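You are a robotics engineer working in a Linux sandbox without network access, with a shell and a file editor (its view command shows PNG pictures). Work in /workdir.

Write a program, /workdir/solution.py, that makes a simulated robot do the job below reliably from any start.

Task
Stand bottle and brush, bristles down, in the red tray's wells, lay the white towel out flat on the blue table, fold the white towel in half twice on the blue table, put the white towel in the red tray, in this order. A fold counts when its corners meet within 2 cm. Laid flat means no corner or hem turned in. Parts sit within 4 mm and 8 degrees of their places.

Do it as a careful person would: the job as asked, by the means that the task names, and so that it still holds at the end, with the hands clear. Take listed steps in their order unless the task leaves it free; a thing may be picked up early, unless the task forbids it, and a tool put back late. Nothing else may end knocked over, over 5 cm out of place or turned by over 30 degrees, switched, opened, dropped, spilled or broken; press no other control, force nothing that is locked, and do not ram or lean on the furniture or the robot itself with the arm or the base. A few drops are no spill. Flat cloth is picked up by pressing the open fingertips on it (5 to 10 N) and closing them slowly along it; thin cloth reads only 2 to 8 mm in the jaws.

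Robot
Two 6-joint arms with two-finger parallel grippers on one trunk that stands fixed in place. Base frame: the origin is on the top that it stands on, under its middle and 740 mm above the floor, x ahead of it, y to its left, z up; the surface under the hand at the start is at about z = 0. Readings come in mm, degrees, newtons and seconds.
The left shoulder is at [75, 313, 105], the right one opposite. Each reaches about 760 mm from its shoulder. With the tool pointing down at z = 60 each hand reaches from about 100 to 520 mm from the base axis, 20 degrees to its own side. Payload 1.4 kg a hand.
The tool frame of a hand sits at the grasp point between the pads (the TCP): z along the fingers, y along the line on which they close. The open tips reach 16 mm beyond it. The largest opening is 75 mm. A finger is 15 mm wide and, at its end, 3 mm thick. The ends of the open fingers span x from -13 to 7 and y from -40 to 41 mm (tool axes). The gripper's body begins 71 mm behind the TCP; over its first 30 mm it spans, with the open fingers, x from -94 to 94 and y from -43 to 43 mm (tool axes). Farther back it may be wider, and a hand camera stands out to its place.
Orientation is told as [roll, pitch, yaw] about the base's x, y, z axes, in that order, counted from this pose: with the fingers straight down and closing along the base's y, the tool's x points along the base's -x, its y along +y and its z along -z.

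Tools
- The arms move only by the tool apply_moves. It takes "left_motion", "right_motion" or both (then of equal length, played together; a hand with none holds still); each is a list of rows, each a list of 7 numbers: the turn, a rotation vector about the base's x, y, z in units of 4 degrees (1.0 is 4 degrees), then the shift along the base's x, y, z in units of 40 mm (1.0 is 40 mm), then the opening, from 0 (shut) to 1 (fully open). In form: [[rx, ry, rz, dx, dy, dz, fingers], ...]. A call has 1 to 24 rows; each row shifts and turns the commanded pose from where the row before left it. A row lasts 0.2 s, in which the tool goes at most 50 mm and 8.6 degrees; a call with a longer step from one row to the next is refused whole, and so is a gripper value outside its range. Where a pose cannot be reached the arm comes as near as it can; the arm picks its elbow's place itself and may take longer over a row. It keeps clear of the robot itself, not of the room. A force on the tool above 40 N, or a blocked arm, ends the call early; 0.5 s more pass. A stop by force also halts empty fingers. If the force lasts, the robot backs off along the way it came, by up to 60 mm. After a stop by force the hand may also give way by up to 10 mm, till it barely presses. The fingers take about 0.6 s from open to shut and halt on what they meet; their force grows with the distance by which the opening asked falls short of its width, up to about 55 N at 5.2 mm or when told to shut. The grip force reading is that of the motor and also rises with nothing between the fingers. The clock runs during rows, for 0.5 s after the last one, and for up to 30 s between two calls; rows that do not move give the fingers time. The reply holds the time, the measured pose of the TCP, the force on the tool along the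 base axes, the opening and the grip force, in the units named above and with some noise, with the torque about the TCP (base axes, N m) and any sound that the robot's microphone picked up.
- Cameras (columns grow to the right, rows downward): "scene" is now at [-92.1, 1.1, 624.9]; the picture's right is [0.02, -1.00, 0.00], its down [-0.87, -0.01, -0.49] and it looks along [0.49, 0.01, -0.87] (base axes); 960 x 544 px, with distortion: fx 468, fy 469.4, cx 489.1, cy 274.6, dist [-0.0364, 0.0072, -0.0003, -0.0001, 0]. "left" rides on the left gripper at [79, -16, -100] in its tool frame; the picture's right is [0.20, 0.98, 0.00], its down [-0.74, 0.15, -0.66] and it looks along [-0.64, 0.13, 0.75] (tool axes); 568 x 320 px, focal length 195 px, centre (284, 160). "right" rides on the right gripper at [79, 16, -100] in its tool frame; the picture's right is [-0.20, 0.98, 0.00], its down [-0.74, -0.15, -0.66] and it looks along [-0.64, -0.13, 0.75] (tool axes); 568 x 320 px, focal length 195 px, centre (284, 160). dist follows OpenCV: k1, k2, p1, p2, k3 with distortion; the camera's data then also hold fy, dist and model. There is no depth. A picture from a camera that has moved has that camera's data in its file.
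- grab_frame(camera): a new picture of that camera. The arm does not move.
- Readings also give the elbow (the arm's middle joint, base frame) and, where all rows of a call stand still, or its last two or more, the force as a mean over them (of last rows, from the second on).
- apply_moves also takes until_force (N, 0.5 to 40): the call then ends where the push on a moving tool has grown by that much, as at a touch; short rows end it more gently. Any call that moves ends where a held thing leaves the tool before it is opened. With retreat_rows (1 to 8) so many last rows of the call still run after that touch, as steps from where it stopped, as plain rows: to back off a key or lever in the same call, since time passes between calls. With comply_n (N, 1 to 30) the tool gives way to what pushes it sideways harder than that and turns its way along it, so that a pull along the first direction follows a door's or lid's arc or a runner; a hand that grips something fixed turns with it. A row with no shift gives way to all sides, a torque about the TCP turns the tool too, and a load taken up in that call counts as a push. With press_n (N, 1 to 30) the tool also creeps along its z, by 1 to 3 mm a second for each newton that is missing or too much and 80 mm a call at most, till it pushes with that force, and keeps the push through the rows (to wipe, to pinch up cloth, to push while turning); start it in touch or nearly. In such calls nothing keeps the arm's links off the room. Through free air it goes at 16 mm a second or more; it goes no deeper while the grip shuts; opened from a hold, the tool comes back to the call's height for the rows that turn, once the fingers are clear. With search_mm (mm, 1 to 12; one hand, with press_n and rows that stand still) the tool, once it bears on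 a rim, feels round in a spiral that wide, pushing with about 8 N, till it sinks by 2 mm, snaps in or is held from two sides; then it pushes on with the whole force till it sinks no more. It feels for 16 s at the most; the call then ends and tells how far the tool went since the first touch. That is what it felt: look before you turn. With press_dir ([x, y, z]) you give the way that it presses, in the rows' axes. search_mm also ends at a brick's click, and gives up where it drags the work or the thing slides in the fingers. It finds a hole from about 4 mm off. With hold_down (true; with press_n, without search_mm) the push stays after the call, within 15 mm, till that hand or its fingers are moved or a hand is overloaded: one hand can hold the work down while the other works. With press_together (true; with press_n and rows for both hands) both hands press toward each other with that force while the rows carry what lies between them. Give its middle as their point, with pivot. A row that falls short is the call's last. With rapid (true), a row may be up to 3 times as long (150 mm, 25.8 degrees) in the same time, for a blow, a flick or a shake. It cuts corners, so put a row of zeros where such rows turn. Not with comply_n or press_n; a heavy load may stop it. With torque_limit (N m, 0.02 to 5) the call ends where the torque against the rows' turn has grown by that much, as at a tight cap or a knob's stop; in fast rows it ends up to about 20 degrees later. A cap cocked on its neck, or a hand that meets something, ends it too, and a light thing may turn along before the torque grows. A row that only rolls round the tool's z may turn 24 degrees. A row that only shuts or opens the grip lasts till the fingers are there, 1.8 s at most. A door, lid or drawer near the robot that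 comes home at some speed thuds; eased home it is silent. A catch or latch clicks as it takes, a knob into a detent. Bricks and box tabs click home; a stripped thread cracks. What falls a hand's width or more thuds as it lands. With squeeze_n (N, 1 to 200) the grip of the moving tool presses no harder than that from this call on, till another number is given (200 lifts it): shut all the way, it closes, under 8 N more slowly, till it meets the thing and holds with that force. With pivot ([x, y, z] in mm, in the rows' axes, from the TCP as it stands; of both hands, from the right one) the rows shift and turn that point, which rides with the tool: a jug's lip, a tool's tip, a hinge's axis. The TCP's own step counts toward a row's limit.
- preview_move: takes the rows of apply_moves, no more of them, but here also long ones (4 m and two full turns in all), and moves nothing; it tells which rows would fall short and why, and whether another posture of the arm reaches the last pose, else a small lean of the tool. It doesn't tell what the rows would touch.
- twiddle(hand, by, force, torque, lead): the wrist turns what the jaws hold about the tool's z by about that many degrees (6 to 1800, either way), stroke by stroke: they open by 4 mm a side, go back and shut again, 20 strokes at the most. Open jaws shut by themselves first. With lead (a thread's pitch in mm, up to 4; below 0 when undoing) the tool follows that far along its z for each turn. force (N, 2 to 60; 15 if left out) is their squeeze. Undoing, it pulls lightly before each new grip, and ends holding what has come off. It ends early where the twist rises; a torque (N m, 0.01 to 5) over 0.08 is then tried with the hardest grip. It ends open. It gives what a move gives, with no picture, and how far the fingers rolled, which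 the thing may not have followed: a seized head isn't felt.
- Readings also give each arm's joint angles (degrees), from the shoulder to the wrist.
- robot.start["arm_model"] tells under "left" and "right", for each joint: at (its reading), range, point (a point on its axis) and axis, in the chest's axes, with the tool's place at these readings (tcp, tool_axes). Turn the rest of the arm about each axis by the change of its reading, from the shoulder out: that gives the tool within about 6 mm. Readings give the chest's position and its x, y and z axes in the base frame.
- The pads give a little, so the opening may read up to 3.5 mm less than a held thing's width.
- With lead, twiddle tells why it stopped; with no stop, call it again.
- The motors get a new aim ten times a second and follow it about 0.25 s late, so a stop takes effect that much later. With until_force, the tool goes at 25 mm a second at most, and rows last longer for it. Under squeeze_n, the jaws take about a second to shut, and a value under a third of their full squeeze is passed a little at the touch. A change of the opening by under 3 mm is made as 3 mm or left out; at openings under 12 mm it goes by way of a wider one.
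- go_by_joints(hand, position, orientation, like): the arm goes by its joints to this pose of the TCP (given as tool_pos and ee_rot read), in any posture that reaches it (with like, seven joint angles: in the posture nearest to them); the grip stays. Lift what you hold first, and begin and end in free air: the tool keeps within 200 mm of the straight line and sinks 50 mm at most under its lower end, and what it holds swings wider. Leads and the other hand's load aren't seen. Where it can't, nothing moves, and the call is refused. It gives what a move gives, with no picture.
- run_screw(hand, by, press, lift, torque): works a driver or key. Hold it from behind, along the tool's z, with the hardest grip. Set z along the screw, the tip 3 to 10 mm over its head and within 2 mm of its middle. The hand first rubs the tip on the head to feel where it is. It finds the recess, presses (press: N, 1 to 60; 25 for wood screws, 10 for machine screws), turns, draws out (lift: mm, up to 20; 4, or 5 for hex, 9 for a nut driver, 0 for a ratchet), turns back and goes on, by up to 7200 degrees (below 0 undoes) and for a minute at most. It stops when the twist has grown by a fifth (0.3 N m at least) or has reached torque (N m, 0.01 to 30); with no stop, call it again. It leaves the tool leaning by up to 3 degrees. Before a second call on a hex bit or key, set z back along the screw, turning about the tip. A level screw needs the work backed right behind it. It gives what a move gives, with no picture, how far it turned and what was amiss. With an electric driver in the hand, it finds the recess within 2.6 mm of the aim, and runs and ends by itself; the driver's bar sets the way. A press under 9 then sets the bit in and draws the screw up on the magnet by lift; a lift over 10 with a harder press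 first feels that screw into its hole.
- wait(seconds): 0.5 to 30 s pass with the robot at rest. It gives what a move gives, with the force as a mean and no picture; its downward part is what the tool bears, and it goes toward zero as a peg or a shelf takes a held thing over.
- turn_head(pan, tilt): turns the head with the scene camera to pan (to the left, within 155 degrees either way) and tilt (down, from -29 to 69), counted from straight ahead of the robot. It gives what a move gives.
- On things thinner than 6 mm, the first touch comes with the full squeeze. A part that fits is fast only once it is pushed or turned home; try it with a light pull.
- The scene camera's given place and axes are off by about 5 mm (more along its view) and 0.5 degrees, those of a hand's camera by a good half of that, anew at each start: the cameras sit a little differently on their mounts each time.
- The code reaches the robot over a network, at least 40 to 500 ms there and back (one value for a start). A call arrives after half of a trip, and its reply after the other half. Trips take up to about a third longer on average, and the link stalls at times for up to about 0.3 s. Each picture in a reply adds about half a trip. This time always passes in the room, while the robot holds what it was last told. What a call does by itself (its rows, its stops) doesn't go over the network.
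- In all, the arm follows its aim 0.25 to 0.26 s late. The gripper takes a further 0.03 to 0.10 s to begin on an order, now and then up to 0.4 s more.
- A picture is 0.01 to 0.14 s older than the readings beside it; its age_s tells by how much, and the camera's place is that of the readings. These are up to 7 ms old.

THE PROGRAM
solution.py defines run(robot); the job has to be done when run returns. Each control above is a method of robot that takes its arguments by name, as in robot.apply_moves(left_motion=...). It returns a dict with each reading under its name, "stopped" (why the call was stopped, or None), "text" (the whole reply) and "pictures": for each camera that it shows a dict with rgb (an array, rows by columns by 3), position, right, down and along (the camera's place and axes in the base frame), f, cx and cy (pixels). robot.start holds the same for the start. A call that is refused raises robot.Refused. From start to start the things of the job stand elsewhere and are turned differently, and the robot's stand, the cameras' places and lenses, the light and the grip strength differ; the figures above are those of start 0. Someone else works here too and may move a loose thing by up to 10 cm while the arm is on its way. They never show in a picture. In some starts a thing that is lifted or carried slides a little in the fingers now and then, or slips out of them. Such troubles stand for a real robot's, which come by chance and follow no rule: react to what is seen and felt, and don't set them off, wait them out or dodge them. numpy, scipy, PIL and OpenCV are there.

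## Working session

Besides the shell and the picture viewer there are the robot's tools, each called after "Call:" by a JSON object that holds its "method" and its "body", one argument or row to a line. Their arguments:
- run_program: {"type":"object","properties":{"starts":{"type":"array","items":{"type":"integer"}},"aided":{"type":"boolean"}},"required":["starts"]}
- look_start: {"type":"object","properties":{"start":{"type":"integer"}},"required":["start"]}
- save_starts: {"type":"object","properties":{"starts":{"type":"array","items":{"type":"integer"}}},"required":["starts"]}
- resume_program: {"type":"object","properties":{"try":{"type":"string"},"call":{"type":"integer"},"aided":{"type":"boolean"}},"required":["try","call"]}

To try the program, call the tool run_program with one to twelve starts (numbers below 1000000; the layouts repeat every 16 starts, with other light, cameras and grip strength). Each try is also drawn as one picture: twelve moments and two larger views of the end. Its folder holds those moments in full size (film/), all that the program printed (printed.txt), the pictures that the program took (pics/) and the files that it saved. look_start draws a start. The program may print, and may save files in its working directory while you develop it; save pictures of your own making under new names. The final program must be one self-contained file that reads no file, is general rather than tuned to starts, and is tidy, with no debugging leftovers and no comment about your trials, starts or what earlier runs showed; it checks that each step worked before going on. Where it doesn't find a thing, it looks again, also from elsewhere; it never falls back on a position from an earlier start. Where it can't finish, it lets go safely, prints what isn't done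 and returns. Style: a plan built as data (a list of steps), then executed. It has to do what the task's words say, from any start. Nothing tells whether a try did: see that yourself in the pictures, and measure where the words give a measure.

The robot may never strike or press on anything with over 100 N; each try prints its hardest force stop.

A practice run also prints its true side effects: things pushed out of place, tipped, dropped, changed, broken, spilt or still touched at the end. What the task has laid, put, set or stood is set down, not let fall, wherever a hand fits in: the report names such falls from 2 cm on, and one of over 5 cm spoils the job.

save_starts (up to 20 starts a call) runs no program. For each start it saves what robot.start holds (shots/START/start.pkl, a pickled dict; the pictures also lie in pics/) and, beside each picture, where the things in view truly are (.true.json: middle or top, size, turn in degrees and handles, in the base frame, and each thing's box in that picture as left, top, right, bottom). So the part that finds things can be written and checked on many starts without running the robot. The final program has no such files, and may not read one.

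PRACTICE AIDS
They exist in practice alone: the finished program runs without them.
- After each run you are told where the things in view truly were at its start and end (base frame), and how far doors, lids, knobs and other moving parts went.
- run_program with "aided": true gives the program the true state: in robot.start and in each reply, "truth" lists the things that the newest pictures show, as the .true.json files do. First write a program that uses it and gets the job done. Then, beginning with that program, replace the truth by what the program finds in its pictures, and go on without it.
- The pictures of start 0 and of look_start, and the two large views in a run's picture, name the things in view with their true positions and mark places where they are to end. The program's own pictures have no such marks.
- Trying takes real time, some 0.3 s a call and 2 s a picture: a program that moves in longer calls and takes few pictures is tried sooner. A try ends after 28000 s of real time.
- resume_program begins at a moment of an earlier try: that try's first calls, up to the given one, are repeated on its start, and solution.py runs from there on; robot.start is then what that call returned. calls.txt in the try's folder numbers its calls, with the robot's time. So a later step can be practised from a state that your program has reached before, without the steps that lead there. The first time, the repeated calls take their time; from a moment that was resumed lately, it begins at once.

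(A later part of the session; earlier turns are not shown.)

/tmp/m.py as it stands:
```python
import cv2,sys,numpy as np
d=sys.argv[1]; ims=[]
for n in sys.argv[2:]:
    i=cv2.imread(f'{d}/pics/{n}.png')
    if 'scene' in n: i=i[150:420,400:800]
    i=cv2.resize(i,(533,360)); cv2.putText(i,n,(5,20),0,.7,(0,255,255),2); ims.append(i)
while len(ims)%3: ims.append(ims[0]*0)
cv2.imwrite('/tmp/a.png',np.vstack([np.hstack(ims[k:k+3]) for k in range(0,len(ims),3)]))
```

Call:
{"method": "run_program", "body": {
  "starts": [240,241,242,243,244,245,246,247,248,249,250,251]
}}

```text
start 240: the program ran to its end; ended at 462 s after 261 calls; force stops 0; side effects: none; picture: runs/087_start240/film.png
truly, at the start (base frame, mm): green spotter bottle middle [471.0, 396.0, 62.0], turned 180.0 degrees; tamping brush middle [511.0, 201.0, 53.0], turned -144.0 degrees; white towel middle [343.0, -215.0, 9.0], its own corners [[350.0, -307.0, 9.0], [555.0, -96.0, 18.0], [234.0, -71.0, 3.0], [179.0, -355.0, 3.0]], 67% lying open; blue table top [265.0, 10.0, 0.0], turned -90.0 degrees; red tray top [265.0, 168.0, 4.0], turned 90.0 degrees; red tray middle [265.0, 200.0, 18.0], turned 90.0 degrees; red carpet disc middle [291.0, -570.0, 24.0], turned 90.0 degrees; blue carpet disc middle [237.0, -570.0, 24.0], turned 90.0 degrees; clear press plate middle [255.0, 830.0, 20.0], turned 90.0 degrees; disc stand middle [210.0, -570.0, 9.0], turned 90.0 degrees; clear press plate middle [165.0, 830.0, 20.0], turned 90.0 degrees; green carpet disc middle [183.0, -570.0, 24.0], turned 90.0 degrees; plate board middle [165.0, 830.0, 9.0], turned 90.0 degrees; collecting vial middle [300.0, -665.0, 28.0], turned 90.0 degrees; yellow carpet disc middle [129.0, -570.0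, 24.0], turned 90.0 degrees; collecting vial middle [248.0, -665.0, 28.0], turned 90.0 degrees
truly, at the end (base frame, mm): green spotter bottle middle [220.0, 331.0, 66.0], turned -147.0 degrees; tamping brush middle [311.0, 331.0, 57.0], turned -89.0 degrees; white towel middle [270.0, 174.0, 17.0], its own corners [[355.0, 83.0, 11.0], [355.0, 94.0, 7.0], [354.0, 91.0, 25.0], [359.0, 89.0, 16.0]], 27% lying open; blue table top [265.0, 10.0, 0.0], turned -90.0 degrees; red tray top [265.0, 168.0, 4.0], turned 90.0 degrees; white extractor lid middle [65.0, -745.0, 21.0], turned 90.0 degrees; leaflet middle [-109.0, -870.0, 133.0], turned 90.0 degrees; collecting vial middle [144.0, -665.0, 28.0], turned 90.0 degrees; collecting vial middle [196.0, -665.0, 28.0], turned 90.0 degrees; residue extractor middle [222.0, -860.0, 46.0], turned 90.0 degrees; yellow carpet disc middle [129.0, -570.0, 24.0], turned 90.0 degrees; collecting vial middle [248.0, -665.0, 28.0], turned 90.0 degrees; green carpet disc middle [183.0, -570.0, 24.0], turned 90.0 degrees; disc stand middle [210.0, -570.0, 9.0], turned 90.0 degrees; blue carpet disc middle [237.0, -570.0, 24.0], turned 90.0 degrees; collecting vial middle [300.0, -665.0, 28.0], turned 90.0 degrees

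start 241: the program ran to its end; ended at 471 s after 346 calls; force stops 0; side effects: none; picture: runs/087_start241/film.png
truly, at the start (base frame, mm): green spotter bottle middle [452.0, 267.0, 62.0], turned 42.0 degrees; tamping brush middle [479.0, 104.0, 53.0], turned 165.0 degrees; white towel middle [327.0, -183.0, 9.0], its own corners [[318.0, -276.0, 9.0], [557.0, -104.0, 18.0], [245.0, -23.0, 3.0], [141.0, -293.0, 3.0]], 67% lying open; blue table top [265.0, 10.0, 0.0], turned -90.0 degrees; red tray top [265.0, 168.0, 4.0], turned 90.0 degrees; red tray middle [265.0, 200.0, 18.0], turned 90.0 degrees; red carpet disc middle [291.0, -570.0, 24.0], turned 90.0 degrees; blue carpet disc middle [237.0, -570.0, 24.0], turned 90.0 degrees; disc stand middle [210.0, -570.0, 9.0], turned 90.0 degrees; green carpet disc middle [183.0, -570.0, 24.0], turned 90.0 degrees; clear press plate middle [255.0, 830.0, 20.0], turned 90.0 degrees; clear press plate middle [165.0, 830.0, 20.0], turned 90.0 degrees; plate board middle [165.0, 830.0, 9.0], turned 90.0 degrees; collecting vial middle [300.0, -665.0, 28.0], turned 90.0 degrees; yellow carpet disc middle [129.0, -570.0, 24.0], turned 90.0 degrees; clear press plate middle [75.0, 830.0, 20.0], turned 90.0 degrees
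truly, at the end (base frame, mm): green spotter bottle middle [220.0, 331.0, 66.0], turned -1.0 degrees; tamping brush middle [311.0, 332.0, 57.0], turned -90.0 degrees; white towel middle [257.0, 182.0, 17.0], its own corners [[332.0, 83.0, 12.0], [333.0, 88.0, 7.0], [336.0, 89.0, 26.0], [331.0, 83.0, 18.0]], 27% lying open; blue table top [265.0, 10.0, 0.0], turned -90.0 degrees; red tray top [265.0, 168.0, 4.0], turned 90.0 degrees; white extractor lid middle [65.0, -745.0, 21.0], turned 90.0 degrees; leaflet middle [-109.0, -870.0, 133.0], turned 90.0 degrees; collecting vial middle [144.0, -665.0, 28.0], turned 90.0 degrees; collecting vial middle [196.0, -665.0, 28.0], turned 90.0 degrees; clear press plate middle [75.0, 830.0, 20.0], turned 90.0 degrees; residue extractor middle [222.0, -860.0, 46.0], turned 90.0 degrees; yellow carpet disc middle [129.0, -570.0, 24.0], turned 90.0 degrees; collecting vial middle [248.0, -665.0, 28.0], turned 90.0 degrees; green carpet disc middle [183.0, -570.0, 24.0], turned 90.0 degrees; plate board middle [165.0, 830.0, 9.0], turned 90.0 degrees; disc stand middle [210.0, -570.0, 9.0], turned 90.0 degrees
stand the bottle in its well: the bottle is not in the fingers
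stand the bottle in its well: the bottle is not in the fingers

start 242: the program ran to its end; ended at 508 s after 280 calls; force stops 0; side effects: none; picture: runs/087_start242/film.png
truly, at the start (base frame, mm): green spotter bottle middle [456.0, 115.0, 62.0], turned 118.0 degrees; tamping brush middle [476.0, 297.0, 53.0], turned 25.0 degrees; white towel middle [354.0, -200.0, 9.0], its own corners [[397.0, -282.0, 9.0], [503.0, -8.0, 18.0], [198.0, -110.0, 3.0], [258.0, -394.0, 3.0]], 67% lying open; blue table top [265.0, 10.0, 0.0], turned -90.0 degrees; red tray top [265.0, 168.0, 4.0], turned 90.0 degrees; red tray middle [265.0, 200.0, 18.0], turned 90.0 degrees; red carpet disc middle [291.0, -570.0, 24.0], turned 90.0 degrees; blue carpet disc middle [237.0, -570.0, 24.0], turned 90.0 degrees; disc stand middle [210.0, -570.0, 9.0], turned 90.0 degrees; green carpet disc middle [183.0, -570.0, 24.0], turned 90.0 degrees; collecting vial middle [300.0, -665.0, 28.0], turned 90.0 degrees; yellow carpet disc middle [129.0, -570.0, 24.0], turned 90.0 degrees; collecting vial middle [248.0, -665.0, 28.0], turned 90.0 degrees; collecting vial middle [196.0, -665.0, 28.0], turned 90.0 degrees
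truly, at the end (base frame, mm): green spotter bottle middle [220.0, 331.0, 66.0], turned 97.0 degrees; tamping brush middle [311.0, 330.0, 57.0], turned 90.0 degrees; white towel middle [254.0, 171.0, 17.0], its own corners [[339.0, 82.0, 13.0], [336.0, 78.0, 7.0], [342.0, 95.0, 23.0], [336.0, 86.0, 19.0]], 27% lying open; blue table top [265.0, 10.0, 0.0], turned -90.0 degrees; red tray top [265.0, 168.0, 4.0], turned 90.0 degrees; white extractor lid middle [65.0, -745.0, 21.0], turned 90.0 degrees; collecting vial middle [144.0, -665.0, 28.0], turned 90.0 degrees; leaflet middle [-109.0, -870.0, 133.0], turned 90.0 degrees; collecting vial middle [196.0, -665.0, 28.0], turned 90.0 degrees; clear press plate middle [75.0, 830.0, 20.0], turned 90.0 degrees; yellow carpet disc middle [129.0, -570.0, 24.0], turned 90.0 degrees; residue extractor middle [222.0, -860.0, 46.0], turned 90.0 degrees; collecting vial middle [248.0, -665.0, 28.0], turned 90.0 degrees; green carpet disc middle [183.0, -570.0, 24.0], turned 90.0 degrees; plate board middle [165.0, 830.0, 9.0], turned 90.0 degrees; disc stand middle [210.0, -570.0, 9.0], turned 90.0 degrees

start 243: the program ran to its end; ended at 414 s after 286 calls; force stops 0; side effects: none; picture: runs/087_start243/film.png
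truly, at the start (base frame, mm): green spotter bottle middle [426.0, 75.0, 62.0], turned -162.0 degrees; tamping brush middle [414.0, 279.0, 53.0], turned -138.0 degrees; white towel middle [285.0, -236.0, 9.0], its own corners [[341.0, -310.0, 9.0], [401.0, -22.0, 18.0], [116.0, -173.0, 3.0], [222.0, -443.0, 3.0]], 67% lying open; blue table top [265.0, 10.0, 0.0], turned -90.0 degrees; red tray top [265.0, 168.0, 4.0], turned 90.0 degrees; red tray middle [265.0, 200.0, 18.0], turned 90.0 degrees; red carpet disc middle [291.0, -570.0, 24.0], turned 90.0 degrees; blue carpet disc middle [237.0, -570.0, 24.0], turned 90.0 degrees; disc stand middle [210.0, -570.0, 9.0], turned 90.0 degrees; green carpet disc middle [183.0, -570.0, 24.0], turned 90.0 degrees; collecting vial middle [300.0, -665.0, 28.0], turned 90.0 degrees; yellow carpet disc middle [129.0, -570.0, 24.0], turned 90.0 degrees; collecting vial middle [248.0, -665.0, 28.0], turned 90.0 degrees; collecting vial middle [196.0, -665.0, 28.0], turned 90.0 degrees
truly, at the end (base frame, mm): green spotter bottle middle [219.0, 330.0, 66.0], turned -174.0 degrees; tamping brush middle [310.0, 332.0, 57.0], turned -91.0 degrees; white towel middle [261.0, 175.0, 16.0], its own corners [[341.0, 85.0, 12.0], [343.0, 90.0, 7.0], [351.0, 89.0, 24.0], [345.0, 85.0, 17.0]], 28% lying open; blue table top [265.0, 10.0, 0.0], turned -90.0 degrees; red tray top [265.0, 168.0, 4.0], turned 90.0 degrees; white extractor lid middle [65.0, -745.0, 21.0], turned 90.0 degrees; leaflet middle [-109.0, -870.0, 133.0], turned 90.0 degrees; collecting vial middle [196.0, -665.0, 28.0], turned 90.0 degrees; yellow carpet disc middle [129.0, -570.0, 24.0], turned 90.0 degrees; residue extractor middle [222.0, -860.0, 46.0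], turned 90.0 degrees; collecting vial middle [248.0, -665.0, 28.0], turned 90.0 degrees; green carpet disc middle [183.0, -570.0, 24.0], turned 90.0 degrees; disc stand middle [210.0, -570.0, 9.0], turned 90.0 degrees; blue carpet disc middle [237.0, -570.0, 24.0], turned 90.0 degrees; collecting vial middle [300.0, -665.0, 28.0], turned 90.0 degrees; red carpet disc middle [291.0, -570.0, 24.0], turned 90.0 degrees

start 244: the program ran to its end; ended at 513 s after 336 calls; force stops 0; side effects: none; picture: runs/087_start244/film.png
truly, at the start (base frame, mm): green spotter bottle middle [413.0, 335.0, 62.0], turned -110.0 degrees; tamping brush middle [459.0, 2.0, 53.0], turned 8.0 degrees; white towel middle [270.0, -149.0, 9.0], its own corners [[302.0, -236.0, 9.0], [442.0, 22.0, 19.0], [127.0, -39.0, 3.0], [149.0, -328.0, 3.0]], 67% lying open; blue table top [265.0, 10.0, 0.0], turned -90.0 degrees; red tray top [265.0, 168.0, 4.0], turned 90.0 degrees; red tray middle [265.0, 200.0, 18.0], turned 90.0 degrees; red carpet disc middle [291.0, -570.0, 24.0], turned 90.0 degrees; blue carpet disc middle [237.0, -570.0, 24.0], turned 90.0 degrees; disc stand middle [210.0, -570.0, 9.0], turned 90.0 degrees; green carpet disc middle [183.0, -570.0, 24.0], turned 90.0 degrees; clear press plate middle [255.0, 830.0, 20.0], turned 90.0 degrees; clear press plate middle [165.0, 830.0, 20.0], turned 90.0 degrees; plate board middle [165.0, 830.0, 9.0], turned 90.0 degrees; collecting vial middle [300.0, -665.0, 28.0], turned 90.0 degrees; yellow carpet disc middle [129.0, -570.0, 24.0], turned 90.0 degrees; collecting vial middle [248.0, -665.0, 28.0], turned 90.0 degrees
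truly, at the end (base frame, mm): green spotter bottle middle [221.0, 331.0, 66.0], turned -70.0 degrees; tamping brush middle [311.0, 331.0, 57.0], turned 90.0 degrees; white towel middle [263.0, 175.0, 17.0], its own corners [[342.0, 81.0, 9.0], [327.0, 72.0, 12.0], [337.0, 78.0, 17.0], [342.0, 87.0, 22.0]], 26% lying open; blue table top [265.0, 10.0, 0.0], turned -90.0 degrees; red tray top [265.0, 168.0, 4.0], turned 90.0 degrees; white extractor lid middle [65.0, -745.0, 21.0], turned 90.0 degrees; leaflet middle [-109.0, -870.0, 133.0], turned 90.0 degrees; collecting vial middle [144.0, -665.0, 28.0], turned 90.0 degrees; collecting vial middle [196.0, -665.0, 28.0], turned 90.0 degrees; clear press plate middle [75.0, 830.0, 20.0], turned 90.0 degrees; residue extractor middle [222.0, -860.0, 46.0], turned 90.0 degrees; yellow carpet disc middle [129.0, -570.0, 24.0], turned 90.0 degrees; collecting vial middle [248.0, -665.0, 28.0], turned 90.0 degrees; plate board middle [165.0, 830.0, 9.0], turned 90.0 degrees; green carpet disc middle [183.0, -570.0, 24.0], turned 90.0 degrees; disc stand middle [210.0, -570.0, 9.0], turned 90.0 degrees

start 245: the program ran to its end; ended at 482 s after 330 calls; force stops 0; side effects: none; picture: runs/087_start245/film.png
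truly, at the start (base frame, mm): green spotter bottle middle [493.0, -15.0, 62.0], turned -85.0 degrees; tamping brush middle [527.0, 221.0, 53.0], turned -32.0 degrees; white towel middle [319.0, -284.0, 9.0], its own corners [[321.0, -377.0, 9.0], [538.0, -178.0, 18.0], [219.0, -135.0, 3.0], [147.0, -416.0, 3.0]], 67% lying open; blue table top [265.0, -40.0, 0.0], turned -90.0 degrees; red tray top [265.0, 118.0, 4.0], turned 90.0 degrees; red tray middle [265.0, 150.0, 18.0], turned 90.0 degrees; red carpet disc middle [291.0, -620.0, 24.0], turned 90.0 degrees; blue carpet disc middle [237.0, -620.0, 24.0], turned 90.0 degrees; disc stand middle [210.0, -620.0, 9.0], turned 90.0 degrees; green carpet disc middle [183.0, -620.0, 24.0], turned 90.0 degrees; yellow carpet disc middle [129.0, -620.0, 24.0], turned 90.0 degrees; collecting vial middle [300.0, -715.0, 28.0], turned 90.0 degrees
truly, at the end (base frame, mm): green spotter bottle middle [220.0, 281.0, 66.0], turned -113.0 degrees; tamping brush middle [310.0, 281.0, 57.0], turned -90.0 degrees; white towel middle [263.0, 114.0, 17.0], its own corners [[344.0, 21.0, 12.0], [342.0, 29.0, 7.0], [351.0, 29.0, 29.0], [346.0, 22.0, 17.0]], 27% lying open; blue table top [265.0, -40.0, 0.0], turned -90.0 degrees; red tray top [265.0, 117.0, 4.0], turned 90.0 degrees; white extractor lid middle [65.0, -795.0, 21.0], turned 90.0 degrees; collecting vial middle [144.0, -715.0, 28.0], turned 90.0 degrees; clear press plate middle [75.0, 780.0, 20.0], turned 90.0 degrees; leaflet middle [-109.0, -920.0, 133.0], turned 90.0 degrees; yellow carpet disc middle [129.0, -620.0, 24.0], turned 90.0 degrees; collecting vial middle [196.0, -715.0, 28.0], turned 90.0 degrees; plate board middle [165.0, 780.0, 9.0], turned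 90.0 degrees; green carpet disc middle [183.0, -620.0, 24.0], turned 90.0 degrees; collecting vial middle [248.0, -715.0, 28.0], turned 90.0 degrees; residue extractor middle [222.0, -910.0, 46.0], turned 90.0 degrees; disc stand middle [210.0, -620.0, 9.0], turned 90.0 degrees

start 246: the program ran to its end; ended at 675 s after 418 calls; force stops 0; side effects: none; picture: runs/087_start246/film.png
truly, at the start (base frame, mm): green spotter bottle middle [431.0, 157.0, 62.0], turned 112.0 degrees; tamping brush middle [498.0, 232.0, 53.0], turned -131.0 degrees; white towel middle [336.0, -199.0, 9.0], its own corners [[324.0, -291.0, 9.0], [569.0, -129.0, 18.0], [260.0, -36.0, 3.0], [146.0, -302.0, 3.0]], 67% lying open; blue table top [265.0, 10.0, 0.0], turned -90.0 degrees; red tray top [265.0, 168.0, 4.0], turned 90.0 degrees; red tray middle [265.0, 200.0, 18.0], turned 90.0 degrees; red carpet disc middle [291.0, -570.0, 24.0], turned 90.0 degrees; blue carpet disc middle [237.0, -570.0, 24.0], turned 90.0 degrees; disc stand middle [210.0, -570.0, 9.0], turned 90.0 degrees; green carpet disc middle [183.0, -570.0, 24.0], turned 90.0 degrees; collecting vial middle [300.0, -665.0, 28.0], turned 90.0 degrees; yellow carpet disc middle [129.0, -570.0, 24.0], turned 90.0 degrees; collecting vial middle [248.0, -665.0, 28.0], turned 90.0 degrees; collecting vial middle [196.0, -665.0, 28.0], turned 90.0 degrees
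truly, at the end (base frame, mm): green spotter bottle middle [221.0, 331.0, 66.0], turned 133.0 degrees; tamping brush middle [311.0, 332.0, 57.0], turned -90.0 degrees; white towel middle [271.0, 169.0, 17.0], its own corners [[356.0, 81.0, 12.0], [358.0, 87.0, 7.0], [349.0, 84.0, 29.0], [358.0, 81.0, 18.0]], 27% lying open; blue table top [265.0, 10.0, 0.0], turned -90.0 degrees; red tray top [265.0, 168.0, 4.0], turned 90.0 degrees; white extractor lid middle [65.0, -745.0, 21.0], turned 90.0 degrees; leaflet middle [-109.0, -870.0, 133.0], turned 90.0 degrees; collecting vial middle [144.0, -665.0, 28.0], turned 90.0 degrees; clear press plate middle [75.0, 830.0, 20.0], turned 90.0 degrees; collecting vial middle [196.0, -665.0, 28.0], turned 90.0 degrees; residue extractor middle [222.0, -860.0, 46.0], turned 90.0 degrees; yellow carpet disc middle [129.0, -570.0, 24.0], turned 90.0 degrees; plate board middle [165.0, 830.0, 9.0], turned 90.0 degrees; collecting vial middle [248.0, -665.0, 28.0], turned 90.0 degrees; green carpet disc middle [183.0, -570.0, 24.0], turned 90.0 degrees; disc stand middle [210.0, -570.0, 9.0], turned 90.0 degrees
stand the bottle in its well: the bottle is not in the fingers
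stand the bottle in its well: an arm was stopped on its way
stand the bottle in its well: the bottle is not in the fingers
stand the bottle in its well: the bottle is not in the fingers
lay the towel out flat: the fingers have taken too little of the towel

start 247: the program ran to its end; ended at 390 s after 269 calls; force stops 0; side effects: none; picture: runs/087_start247/film.png
truly, at the start (base frame, mm): green spotter bottle middle [450.0, 3.0, 62.0], turned 151.0 degrees; tamping brush middle [516.0, 230.0, 53.0], turned -33.0 degrees; white towel middle [265.0, -324.0, 9.0], its own corners [[280.0, -415.0, 9.0], [468.0, -189.0, 18.0], [146.0, -188.0, 3.0], [112.0, -476.0, 3.0]], 67% lying open; blue table top [265.0, -90.0, 0.0], turned -90.0 degrees; red tray top [265.0, 68.0, 4.0], turned 90.0 degrees; red tray middle [265.0, 100.0, 18.0], turned 90.0 degrees; red carpet disc middle [291.0, -670.0, 24.0], turned 90.0 degrees; blue carpet disc middle [237.0, -670.0, 24.0], turned 90.0 degrees; disc stand middle [210.0, -670.0, 9.0], turned 90.0 degrees; green carpet disc middle [183.0, -670.0, 24.0], turned 90.0 degrees
truly, at the end (base frame, mm): green spotter bottle middle [220.0, 231.0, 66.0], turned 108.0 degrees; tamping brush middle [310.0, 231.0, 57.0], turned -89.0 degrees; white towel middle [263.0, 85.0, 18.0], its own corners [[337.0, -5.0, 11.0], [334.0, 0.0, 7.0], [342.0, 4.0, 26.0], [338.0, -29.0, 7.0]], 27% lying open; blue table top [265.0, -90.0, 0.0], turned -90.0 degrees; red tray top [265.0, 68.0, 4.0], turned 90.0 degrees; clear press plate middle [75.0, 730.0, 20.0], turned 90.0 degrees; white extractor lid middle [65.0, -845.0, 21.0], turned 90.0 degrees; collecting vial middle [144.0, -765.0, 28.0], turned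 90.0 degrees; yellow carpet disc middle [129.0, -670.0, 24.0], turned 90.0 degrees; plate board middle [165.0, 730.0, 9.0], turned 90.0 degrees; collecting vial middle [196.0, -765.0, 28.0], turned 90.0 degrees; leaflet middle [-109.0, -970.0, 133.0], turned 90.0 degrees; green carpet disc middle [183.0, -670.0, 24.0], turned 90.0 degrees; clear press plate middle [255.0, 730.0, 20.0], turned 90.0 degrees; collecting vial middle [248.0, -765.0, 28.0], turned 90.0 degrees; disc stand middle [210.0, -670.0, 9.0], turned 90.0 degrees

start 248: the program ran to its end; ended at 377 s after 254 calls; force stops 0; side effects: none; picture: runs/087_start248/film.png
truly, at the start (base frame, mm): green spotter bottle middle [464.0, 70.0, 62.0], turned -161.0 degrees; tamping brush middle [482.0, 248.0, 53.0], turned 1.0 degrees; white towel middle [281.0, -312.0, 9.0], its own corners [[329.0, -391.0, 9.0], [418.0, -111.0, 18.0], [119.0, -232.0, 3.0], [197.0, -511.0, 3.0]], 66% lying open; blue table top [265.0, -90.0, 0.0], turned -90.0 degrees; red tray top [265.0, 68.0, 4.0], turned 90.0 degrees; red tray middle [265.0, 100.0, 18.0], turned 90.0 degrees; red carpet disc middle [291.0, -670.0, 24.0], turned 90.0 degrees; blue carpet disc middle [237.0, -670.0, 24.0], turned 90.0 degrees; disc stand middle [210.0, -670.0, 9.0], turned 90.0 degrees; green carpet disc middle [183.0, -670.0, 24.0], turned 90.0 degrees
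truly, at the end (base frame, mm): green spotter bottle middle [221.0, 231.0, 66.0], turned -121.0 degrees; tamping brush middle [310.0, 231.0, 57.0], turned -89.0 degrees; white towel middle [265.0, 67.0, 17.0], its own corners [[330.0, -38.0, 12.0], [331.0, -30.0, 7.0], [339.0, -29.0, 25.0], [336.0, -37.0, 17.0]], 27% lying open; blue table top [265.0, -90.0, 0.0], turned -90.0 degrees; red tray top [265.0, 67.0, 4.0], turned 90.0 degrees; collecting vial middle [144.0, -765.0, 28.0], turned 90.0 degrees; white extractor lid middle [65.0, -845.0, 21.0], turned 90.0 degrees; yellow carpet disc middle [129.0, -670.0, 24.0], turned 90.0 degrees; collecting vial middle [196.0, -765.0, 28.0], turned 90.0 degrees; green carpet disc middle [183.0, -670.0, 24.0], turned 90.0 degrees; plate board middle [165.0, 730.0, 9.0], turned 90.0 degrees; disc stand middle [210.0, -670.0, 9.0], turned 90.0 degrees; collecting vial middle [248.0, -765.0, 28.0], turned 90.0 degrees; blue carpet disc middle [237.0, -670.0, 24.0], turned 90.0 degrees; leaflet middle [-109.0, -970.0, 133.0], turned 90.0 degrees; clear press plate middle [255.0, 730.0, 20.0], turned 90.0 degrees

start 249: the program ran to its end; ended at 483 s after 291 calls; force stops 0; side effects: none; picture: runs/087_start249/film.png
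truly, at the start (base frame, mm): green spotter bottle middle [423.0, 122.0, 62.0], turned -107.0 degrees; tamping brush middle [537.0, 190.0, 53.0], turned 138.0 degrees; white towel middle [300.0, -242.0, 9.0], its own corners [[330.0, -330.0, 9.0], [477.0, -75.0, 18.0], [160.0, -129.0, 3.0], [175.0, -418.0, 3.0]], 66% lying open; blue table top [265.0, 10.0, 0.0], turned -90.0 degrees; red tray top [265.0, 168.0, 4.0], turned 90.0 degrees; red tray middle [265.0, 200.0, 18.0], turned 90.0 degrees; red carpet disc middle [291.0, -570.0, 24.0], turned 90.0 degrees; blue carpet disc middle [237.0, -570.0, 24.0], turned 90.0 degrees; disc stand middle [210.0, -570.0, 9.0], turned 90.0 degrees; green carpet disc middle [183.0, -570.0, 24.0], turned 90.0 degrees; collecting vial middle [300.0, -665.0, 28.0], turned 90.0 degrees; yellow carpet disc middle [129.0, -570.0, 24.0], turned 90.0 degrees; collecting vial middle [248.0, -665.0, 28.0], turned 90.0 degrees; collecting vial middle [196.0, -665.0, 28.0], turned 90.0 degrees
truly, at the end (base frame, mm): green spotter bottle middle [220.0, 332.0, 66.0], turned -127.0 degrees; tamping brush middle [311.0, 331.0, 57.0], turned 90.0 degrees; white towel middle [270.0, 177.0, 17.0], its own corners [[353.0, 84.0, 13.0], [350.0, 87.0, 7.0], [359.0, 98.0, 26.0], [359.0, 94.0, 17.0]], 28% lying open; blue table top [265.0, 10.0, 0.0], turned -90.0 degrees; red tray top [265.0, 168.0, 4.0], turned 90.0 degrees; white extractor lid middle [65.0, -745.0, 21.0], turned 90.0 degrees; collecting vial middle [144.0, -665.0, 28.0], turned 90.0 degrees; leaflet middle [-109.0, -870.0, 133.0], turned 90.0 degrees; collecting vial middle [196.0, -665.0, 28.0], turned 90.0 degrees; clear press plate middle [75.0, 830.0, 20.0], turned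 90.0 degrees; yellow carpet disc middle [129.0, -570.0, 24.0], turned 90.0 degrees; residue extractor middle [222.0, -860.0, 46.0], turned 90.0 degrees; collecting vial middle [248.0, -665.0, 28.0], turned 90.0 degrees; green carpet disc middle [183.0, -570.0, 24.0], turned 90.0 degrees; plate board middle [165.0, 830.0, 9.0], turned 90.0 degrees; disc stand middle [210.0, -570.0, 9.0], turned 90.0 degrees

start 250: the program ran to its end; ended at 434 s after 293 calls; force stops 0; side effects: none; picture: runs/087_start250/film.png
truly, at the start (base frame, mm): green spotter bottle middle [436.0, 232.0, 62.0], turned 79.0 degrees; tamping brush middle [416.0, 381.0, 53.0], turned 150.0 degrees; white towel middle [277.0, -216.0, 9.0], its own corners [[331.0, -292.0, 9.0], [397.0, -5.0, 18.0], [109.0, -149.0, 3.0], [209.0, -421.0, 3.0]], 67% lying open; blue table top [265.0, 10.0, 0.0], turned -90.0 degrees; red tray top [265.0, 168.0, 4.0], turned 90.0 degrees; red tray middle [265.0, 200.0, 18.0], turned 90.0 degrees; red carpet disc middle [291.0, -570.0, 24.0], turned 90.0 degrees; blue carpet disc middle [237.0, -570.0, 24.0], turned 90.0 degrees; clear press plate middle [255.0, 830.0, 20.0], turned 90.0 degrees; disc stand middle [210.0, -570.0, 9.0], turned 90.0 degrees; clear press plate middle [165.0, 830.0, 20.0], turned 90.0 degrees; plate board middle [165.0, 830.0, 9.0], turned 90.0 degrees; green carpet disc middle [183.0, -570.0, 24.0], turned 90.0 degrees; collecting vial middle [300.0, -665.0, 28.0], turned 90.0 degrees; yellow carpet disc middle [129.0, -570.0, 24.0], turned 90.0 degrees; collecting vial middle [248.0, -665.0, 28.0], turned 90.0 degrees
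truly, at the end (base frame, mm): green spotter bottle middle [220.0, 331.0, 66.0], turned 39.0 degrees; tamping brush middle [311.0, 332.0, 57.0], turned 90.0 degrees; white towel middle [259.0, 185.0, 17.0], its own corners [[345.0, 90.0, 12.0], [342.0, 97.0, 7.0], [339.0, 101.0, 24.0], [342.0, 95.0, 18.0]], 27% lying open; blue table top [265.0, 10.0, 0.0], turned -90.0 degrees; red tray top [265.0, 168.0, 4.0], turned 90.0 degrees; white extractor lid middle [65.0, -745.0, 21.0], turned 90.0 degrees; collecting vial middle [144.0, -665.0, 28.0], turned 90.0 degrees; leaflet middle [-109.0, -870.0, 133.0], turned 90.0 degrees; collecting vial middle [196.0, -665.0, 28.0], turned 90.0 degrees; yellow carpet disc middle [129.0, -570.0, 24.0], turned 90.0 degrees; residue extractor middle [222.0, -860.0, 46.0], turned 90.0 degrees; collecting vial middle [248.0, -665.0, 28.0], turned 90.0 degrees; green carpet disc middle [183.0, -570.0, 24.0], turned 90.0 degrees; disc stand middle [210.0, -570.0, 9.0], turned 90.0 degrees; blue carpet disc middle [237.0, -570.0, 24.0], turned 90.0 degrees; collecting vial middle [300.0, -665.0, 28.0], turned 90.0 degrees
stand the bottle in its well: the bottle is not in the fingers

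start 251: the program ran to its end; ended at 521 s after 335 calls; force stops 0; side effects: none; picture: runs/087_start251/film.png
truly, at the start (base frame, mm): green spotter bottle middle [423.0, 241.0, 62.0], turned -60.0 degrees; tamping brush middle [512.0, 304.0, 53.0], turned 76.0 degrees; white towel middle [294.0, -281.0, 9.0], its own corners [[349.0, -356.0, 9.0], [411.0, -68.0, 18.0], [125.0, -217.0, 3.0], [230.0, -487.0, 3.0]], 67% lying open; blue table top [265.0, -40.0, 0.0], turned -90.0 degrees; red tray top [265.0, 118.0, 4.0], turned 90.0 degrees; red tray middle [265.0, 150.0, 18.0], turned 90.0 degrees; red carpet disc middle [291.0, -620.0, 24.0], turned 90.0 degrees; blue carpet disc middle [237.0, -620.0, 24.0], turned 90.0 degrees; disc stand middle [210.0, -620.0, 9.0], turned 90.0 degrees; green carpet disc middle [183.0, -620.0, 24.0], turned 90.0 degrees; yellow carpet disc middle [129.0, -620.0, 24.0], turned 90.0 degrees; collecting vial middle [300.0, -715.0, 28.0], turned 90.0 degrees
truly, at the end (base frame, mm): green spotter bottle middle [219.0, 281.0, 66.0], turned -11.0 degrees; tamping brush middle [310.0, 281.0, 57.0], turned 88.0 degrees; white towel middle [263.0, 141.0, 17.0], its own corners [[348.0, 60.0, 9.0], [339.0, 53.0, 12.0], [348.0, 45.0, 17.0], [351.0, 51.0, 21.0]], 26% lying open; blue table top [265.0, -40.0, 0.0], turned -90.0 degrees; red tray top [265.0, 118.0, 4.0], turned 90.0 degrees; white extractor lid middle [65.0, -795.0, 21.0], turned 90.0 degrees; collecting vial middle [144.0, -715.0, 28.0], turned 90.0 degrees; leaflet middle [-109.0, -920.0, 133.0], turned 90.0 degrees; yellow carpet disc middle [129.0, -620.0, 24.0], turned 90.0 degrees; collecting vial middle [196.0, -715.0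, 28.0], turned 90.0 degrees; plate board middle [165.0, 780.0, 9.0], turned 90.0 degrees; green carpet disc middle [183.0, -620.0, 24.0], turned 90.0 degrees; collecting vial middle [248.0, -715.0, 28.0], turned 90.0 degrees; clear press plate middle [255.0, 780.0, 20.0], turned 90.0 degrees; residue extractor middle [222.0, -910.0, 46.0], turned 90.0 degrees; disc stand middle [210.0, -620.0, 9.0], turned 90.0 degrees
stand the bottle in its well: the bottle is not in the fingers
```

```bash
cd /workdir; for s in 247 244; do ls runs/087_start$s/pics | grep png | tail -32 | tr '\n' ' '; echo; done
```

```text
115_left.png 139_scene.png 140_scene.png 144_scene.png 145_left.png 158_right.png 173_left.png 174_right.png 180_left.png 181_right.png 188_left.png 189_right.png 190_left.png 202_scene.png 203_scene.png 210_scene.png 223_scene.png 224_scene.png 226_right.png 242_right.png 244_right.png 246_scene.png 247_right.png 267_scene.png 268_scene.png 272_scene.png 292_scene.png 294_scene.png 296_scene.png 300_scene.png 301_scene.png 302_scene.png 
203_scene.png 204_scene.png 208_scene.png 220_scene.png 221_scene.png 225_scene.png 226_left.png 239_right.png 254_left.png 255_right.png 261_left.png 262_right.png 268_left.png 269_right.png 270_left.png 282_scene.png 283_scene.png 289_scene.png 301_scene.png 302_scene.png 305_right.png 316_right.png 319_right.png 321_scene.png 322_right.png 341_scene.png 342_scene.png 349_scene.png 370_scene.png 374_scene.png 375_scene.png 376_scene.png 
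```

```bash
cd /workdir; sed -i "s/i=i\[150:420,400:800\]/i=i[170:400,X0:X0+340]/; s/^d=sys.argv\[1\]/import os; X0=int(os.environ.get('X0',440)); d=sys.argv[1]/" /tmp/m.py; X0=440 python3 /tmp/m.py runs/087_start247 202_scene 223_scene 247_right 267_scene 272_scene 292_scene 294_scene 296_scene 300_scene; cp /tmp/a.png /tmp/b.png; X0=400 python3 /tmp/m.py runs/087_start244 220_scene 226_left 239_right 268_left 269_right 282_scene 301_scene 305_right 341_scene; cat runs/087_start247/pics/267_scene.json
```

```text
{"position": [-85.9, 0.0, 631.7], "right": [0.0006, -1.0, 0.0], "down": [-0.819, -0.0005, -0.5737], "along": [0.5737, 0.0003, -0.819], "f": 460.8, "cx": 489.1, "cy": 274.6, "fy": 462.2, "dist": [-0.0364, 0.0072, -0.0003, -0.0001, 0], "model": "radial", "age_s": 0.02}
```

View /tmp/b.png

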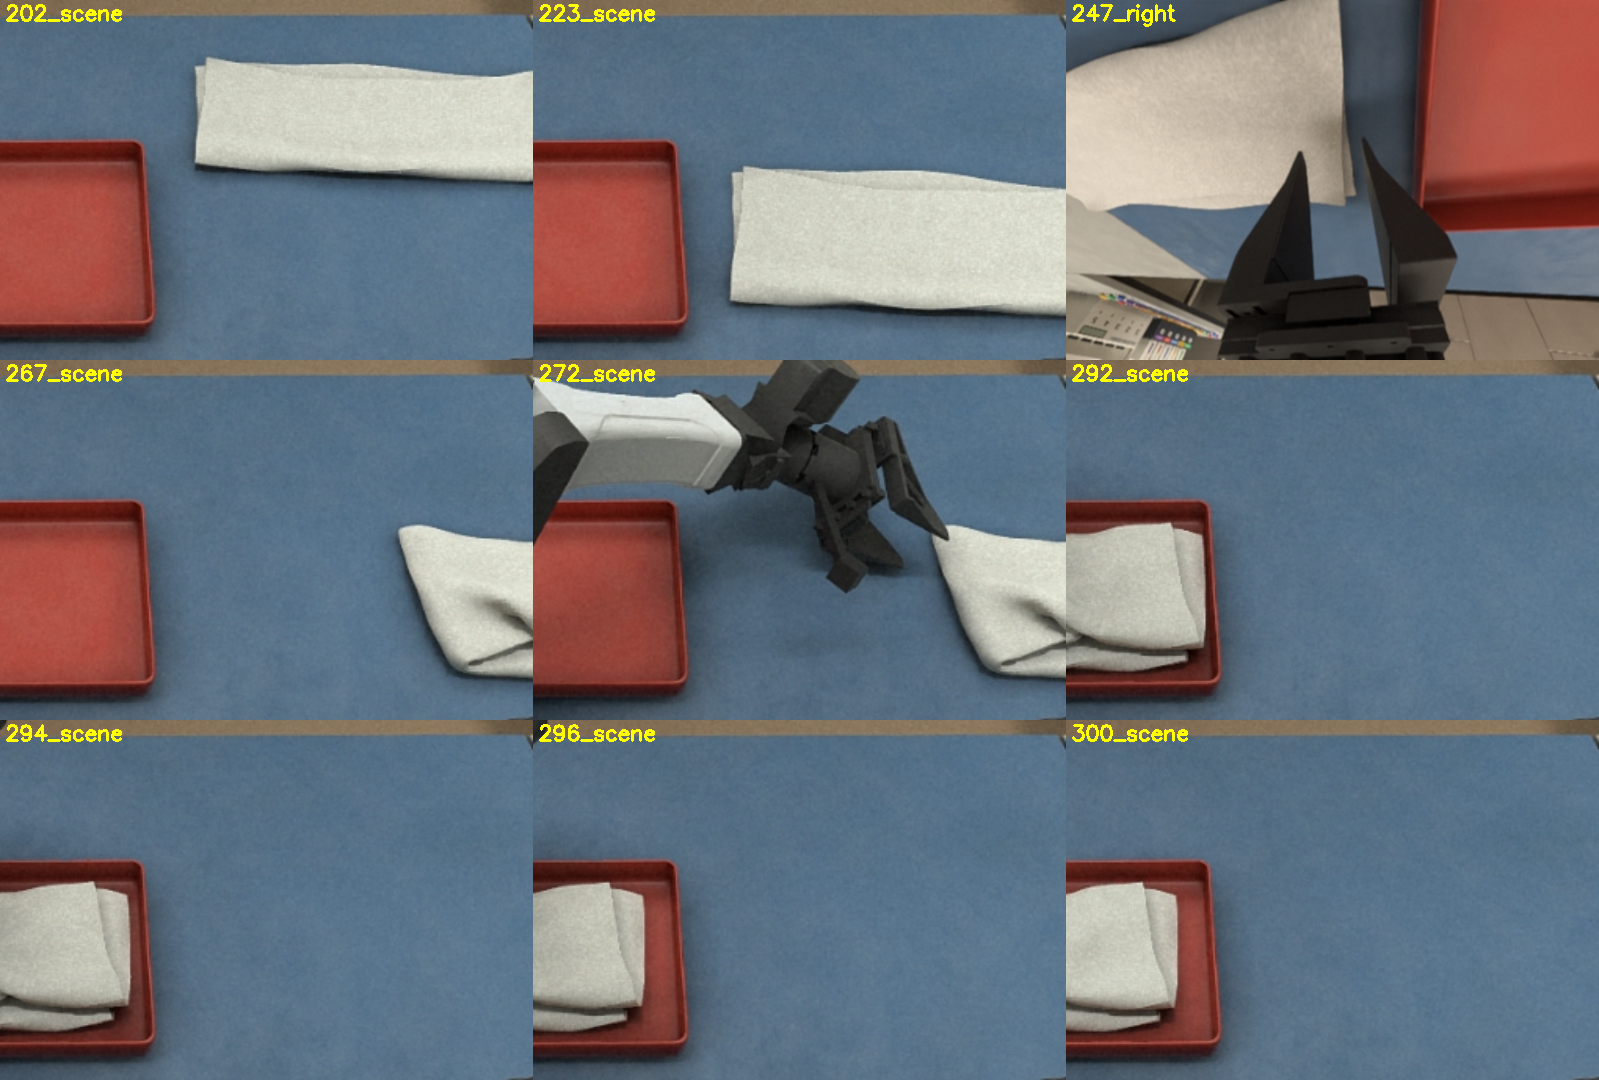

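View /tmp/a.png

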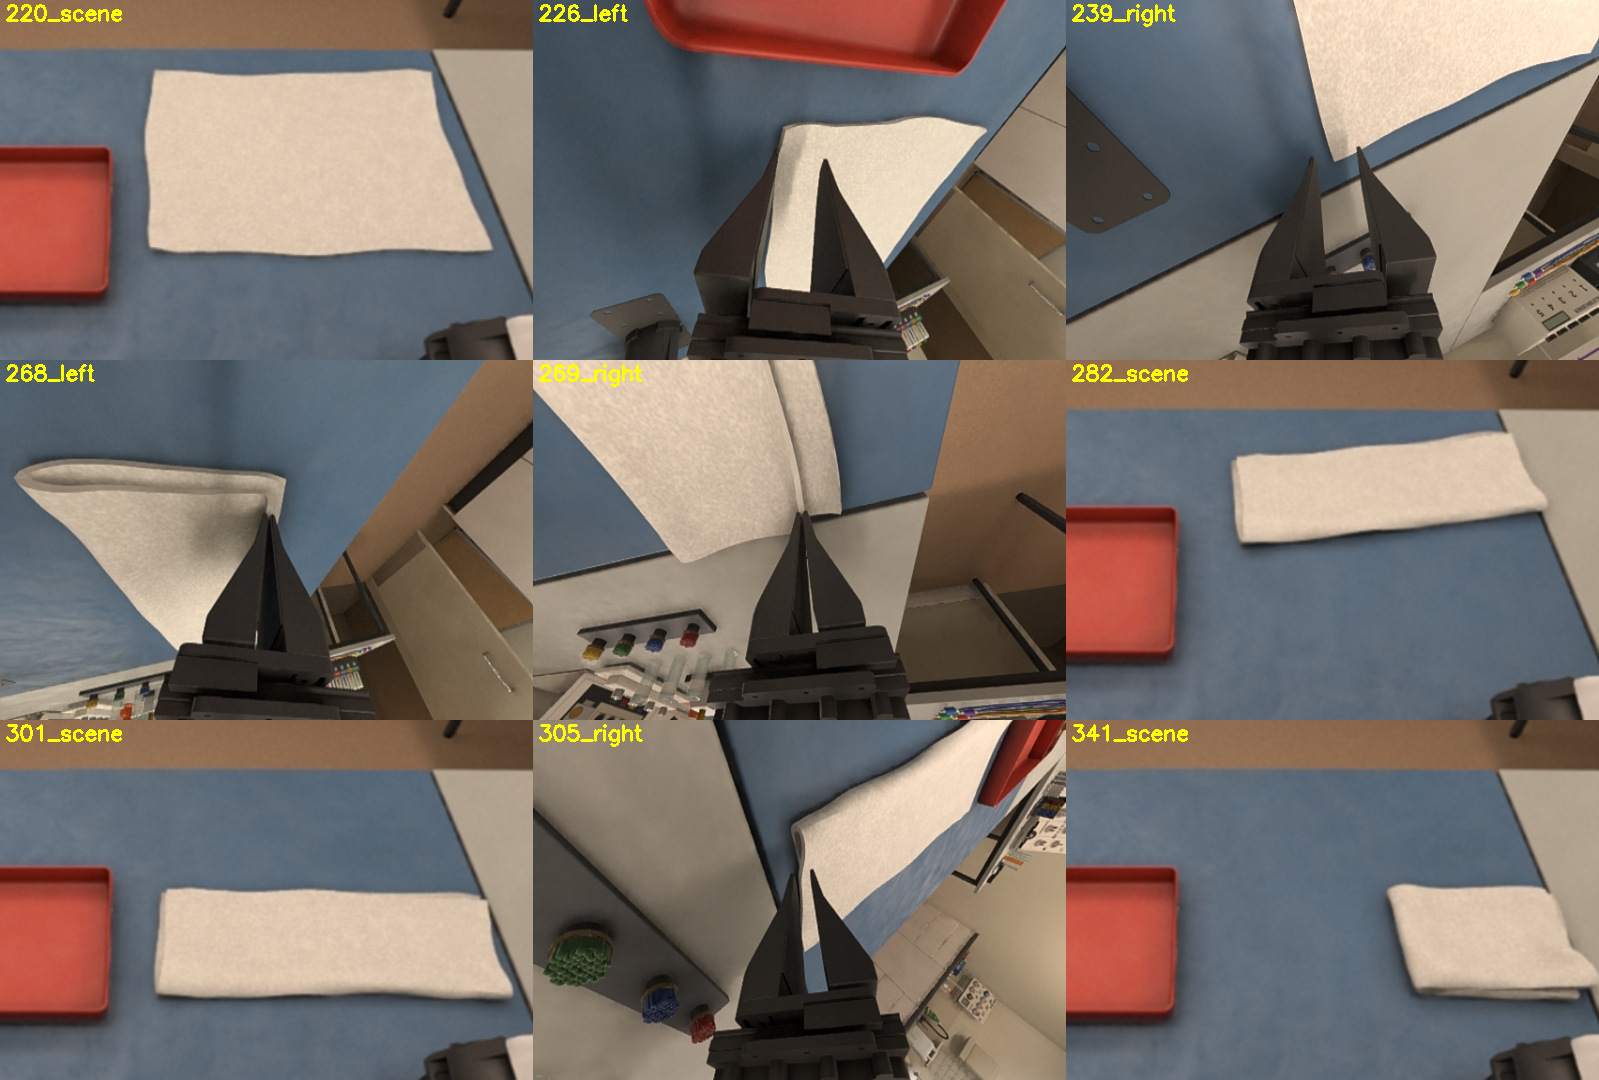

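```bash
cd /workdir; X0=600 python3 /tmp/m.py runs/087_start247 223_scene 226_right 242_right 244_right 246_scene 267_scene; sed -n 195,245p runs/087_start247/calls.txt | awk '{printf "%s %s %s; ", $1,$2,$4}'; python3 - <<'E'
import cv2,numpy as np
ims=[cv2.imread(f'/workdir/runs/087_start244/pics/{n}.png') for n in ('254_left','255_right','261_left','262_right','268_left','269_right')]
cv2.imwrite('/tmp/b.png',np.vstack([np.hstack(ims[k:k+2]) for k in (0,2,4)]))
E
```

```text
195 279.6 apply_moves; 196 279.6 grab_frame; 197 281.9 apply_moves; 198 282.7 apply_moves; 199 283.4 apply_moves; 200 284.2 apply_moves; 201 285.0 apply_moves; 202 287.1 apply_moves; 203 289.3 apply_moves; 204 290.1 apply_moves; 205 290.9 apply_moves; 206 291.7 apply_moves; 207 292.5 apply_moves; 208 293.2 apply_moves; 209 294.0 apply_moves; 210 294.8 apply_moves; 211 295.0 grab_frame; 212 299.9 apply_moves; 213 299.9 grab_frame; 214 303.2 apply_moves; 215 303.2 grab_frame; 216 303.4 grab_frame; 217 304.2 apply_moves; 218 305.0 apply_moves; 219 305.8 apply_moves; 220 306.6 apply_moves; 221 307.3 apply_moves; 222 309.1 apply_moves; 223 311.1 apply_moves; 224 313.6 apply_moves; 225 314.9 apply_moves; 226 316.2 apply_moves; 227 317.0 apply_moves; 228 317.8 apply_moves; 229 323.1 apply_moves; 230 325.1 apply_moves; 231 326.7 apply_moves; 232 328.2 apply_moves; 233 330.4 apply_moves; 234 334.6 apply_moves; 235 334.6 grab_frame; 236 334.9 grab_frame; 237 340.7 apply_moves; 238 344.0 apply_moves; 239 344.8 apply_moves; 240 344.8 grab_frame; 241 346.3 apply_moves; 242 348.2 apply_moves; 243 349.0 apply_moves; 244 349.8 apply_moves; 245 350.6 apply_moves; 
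```

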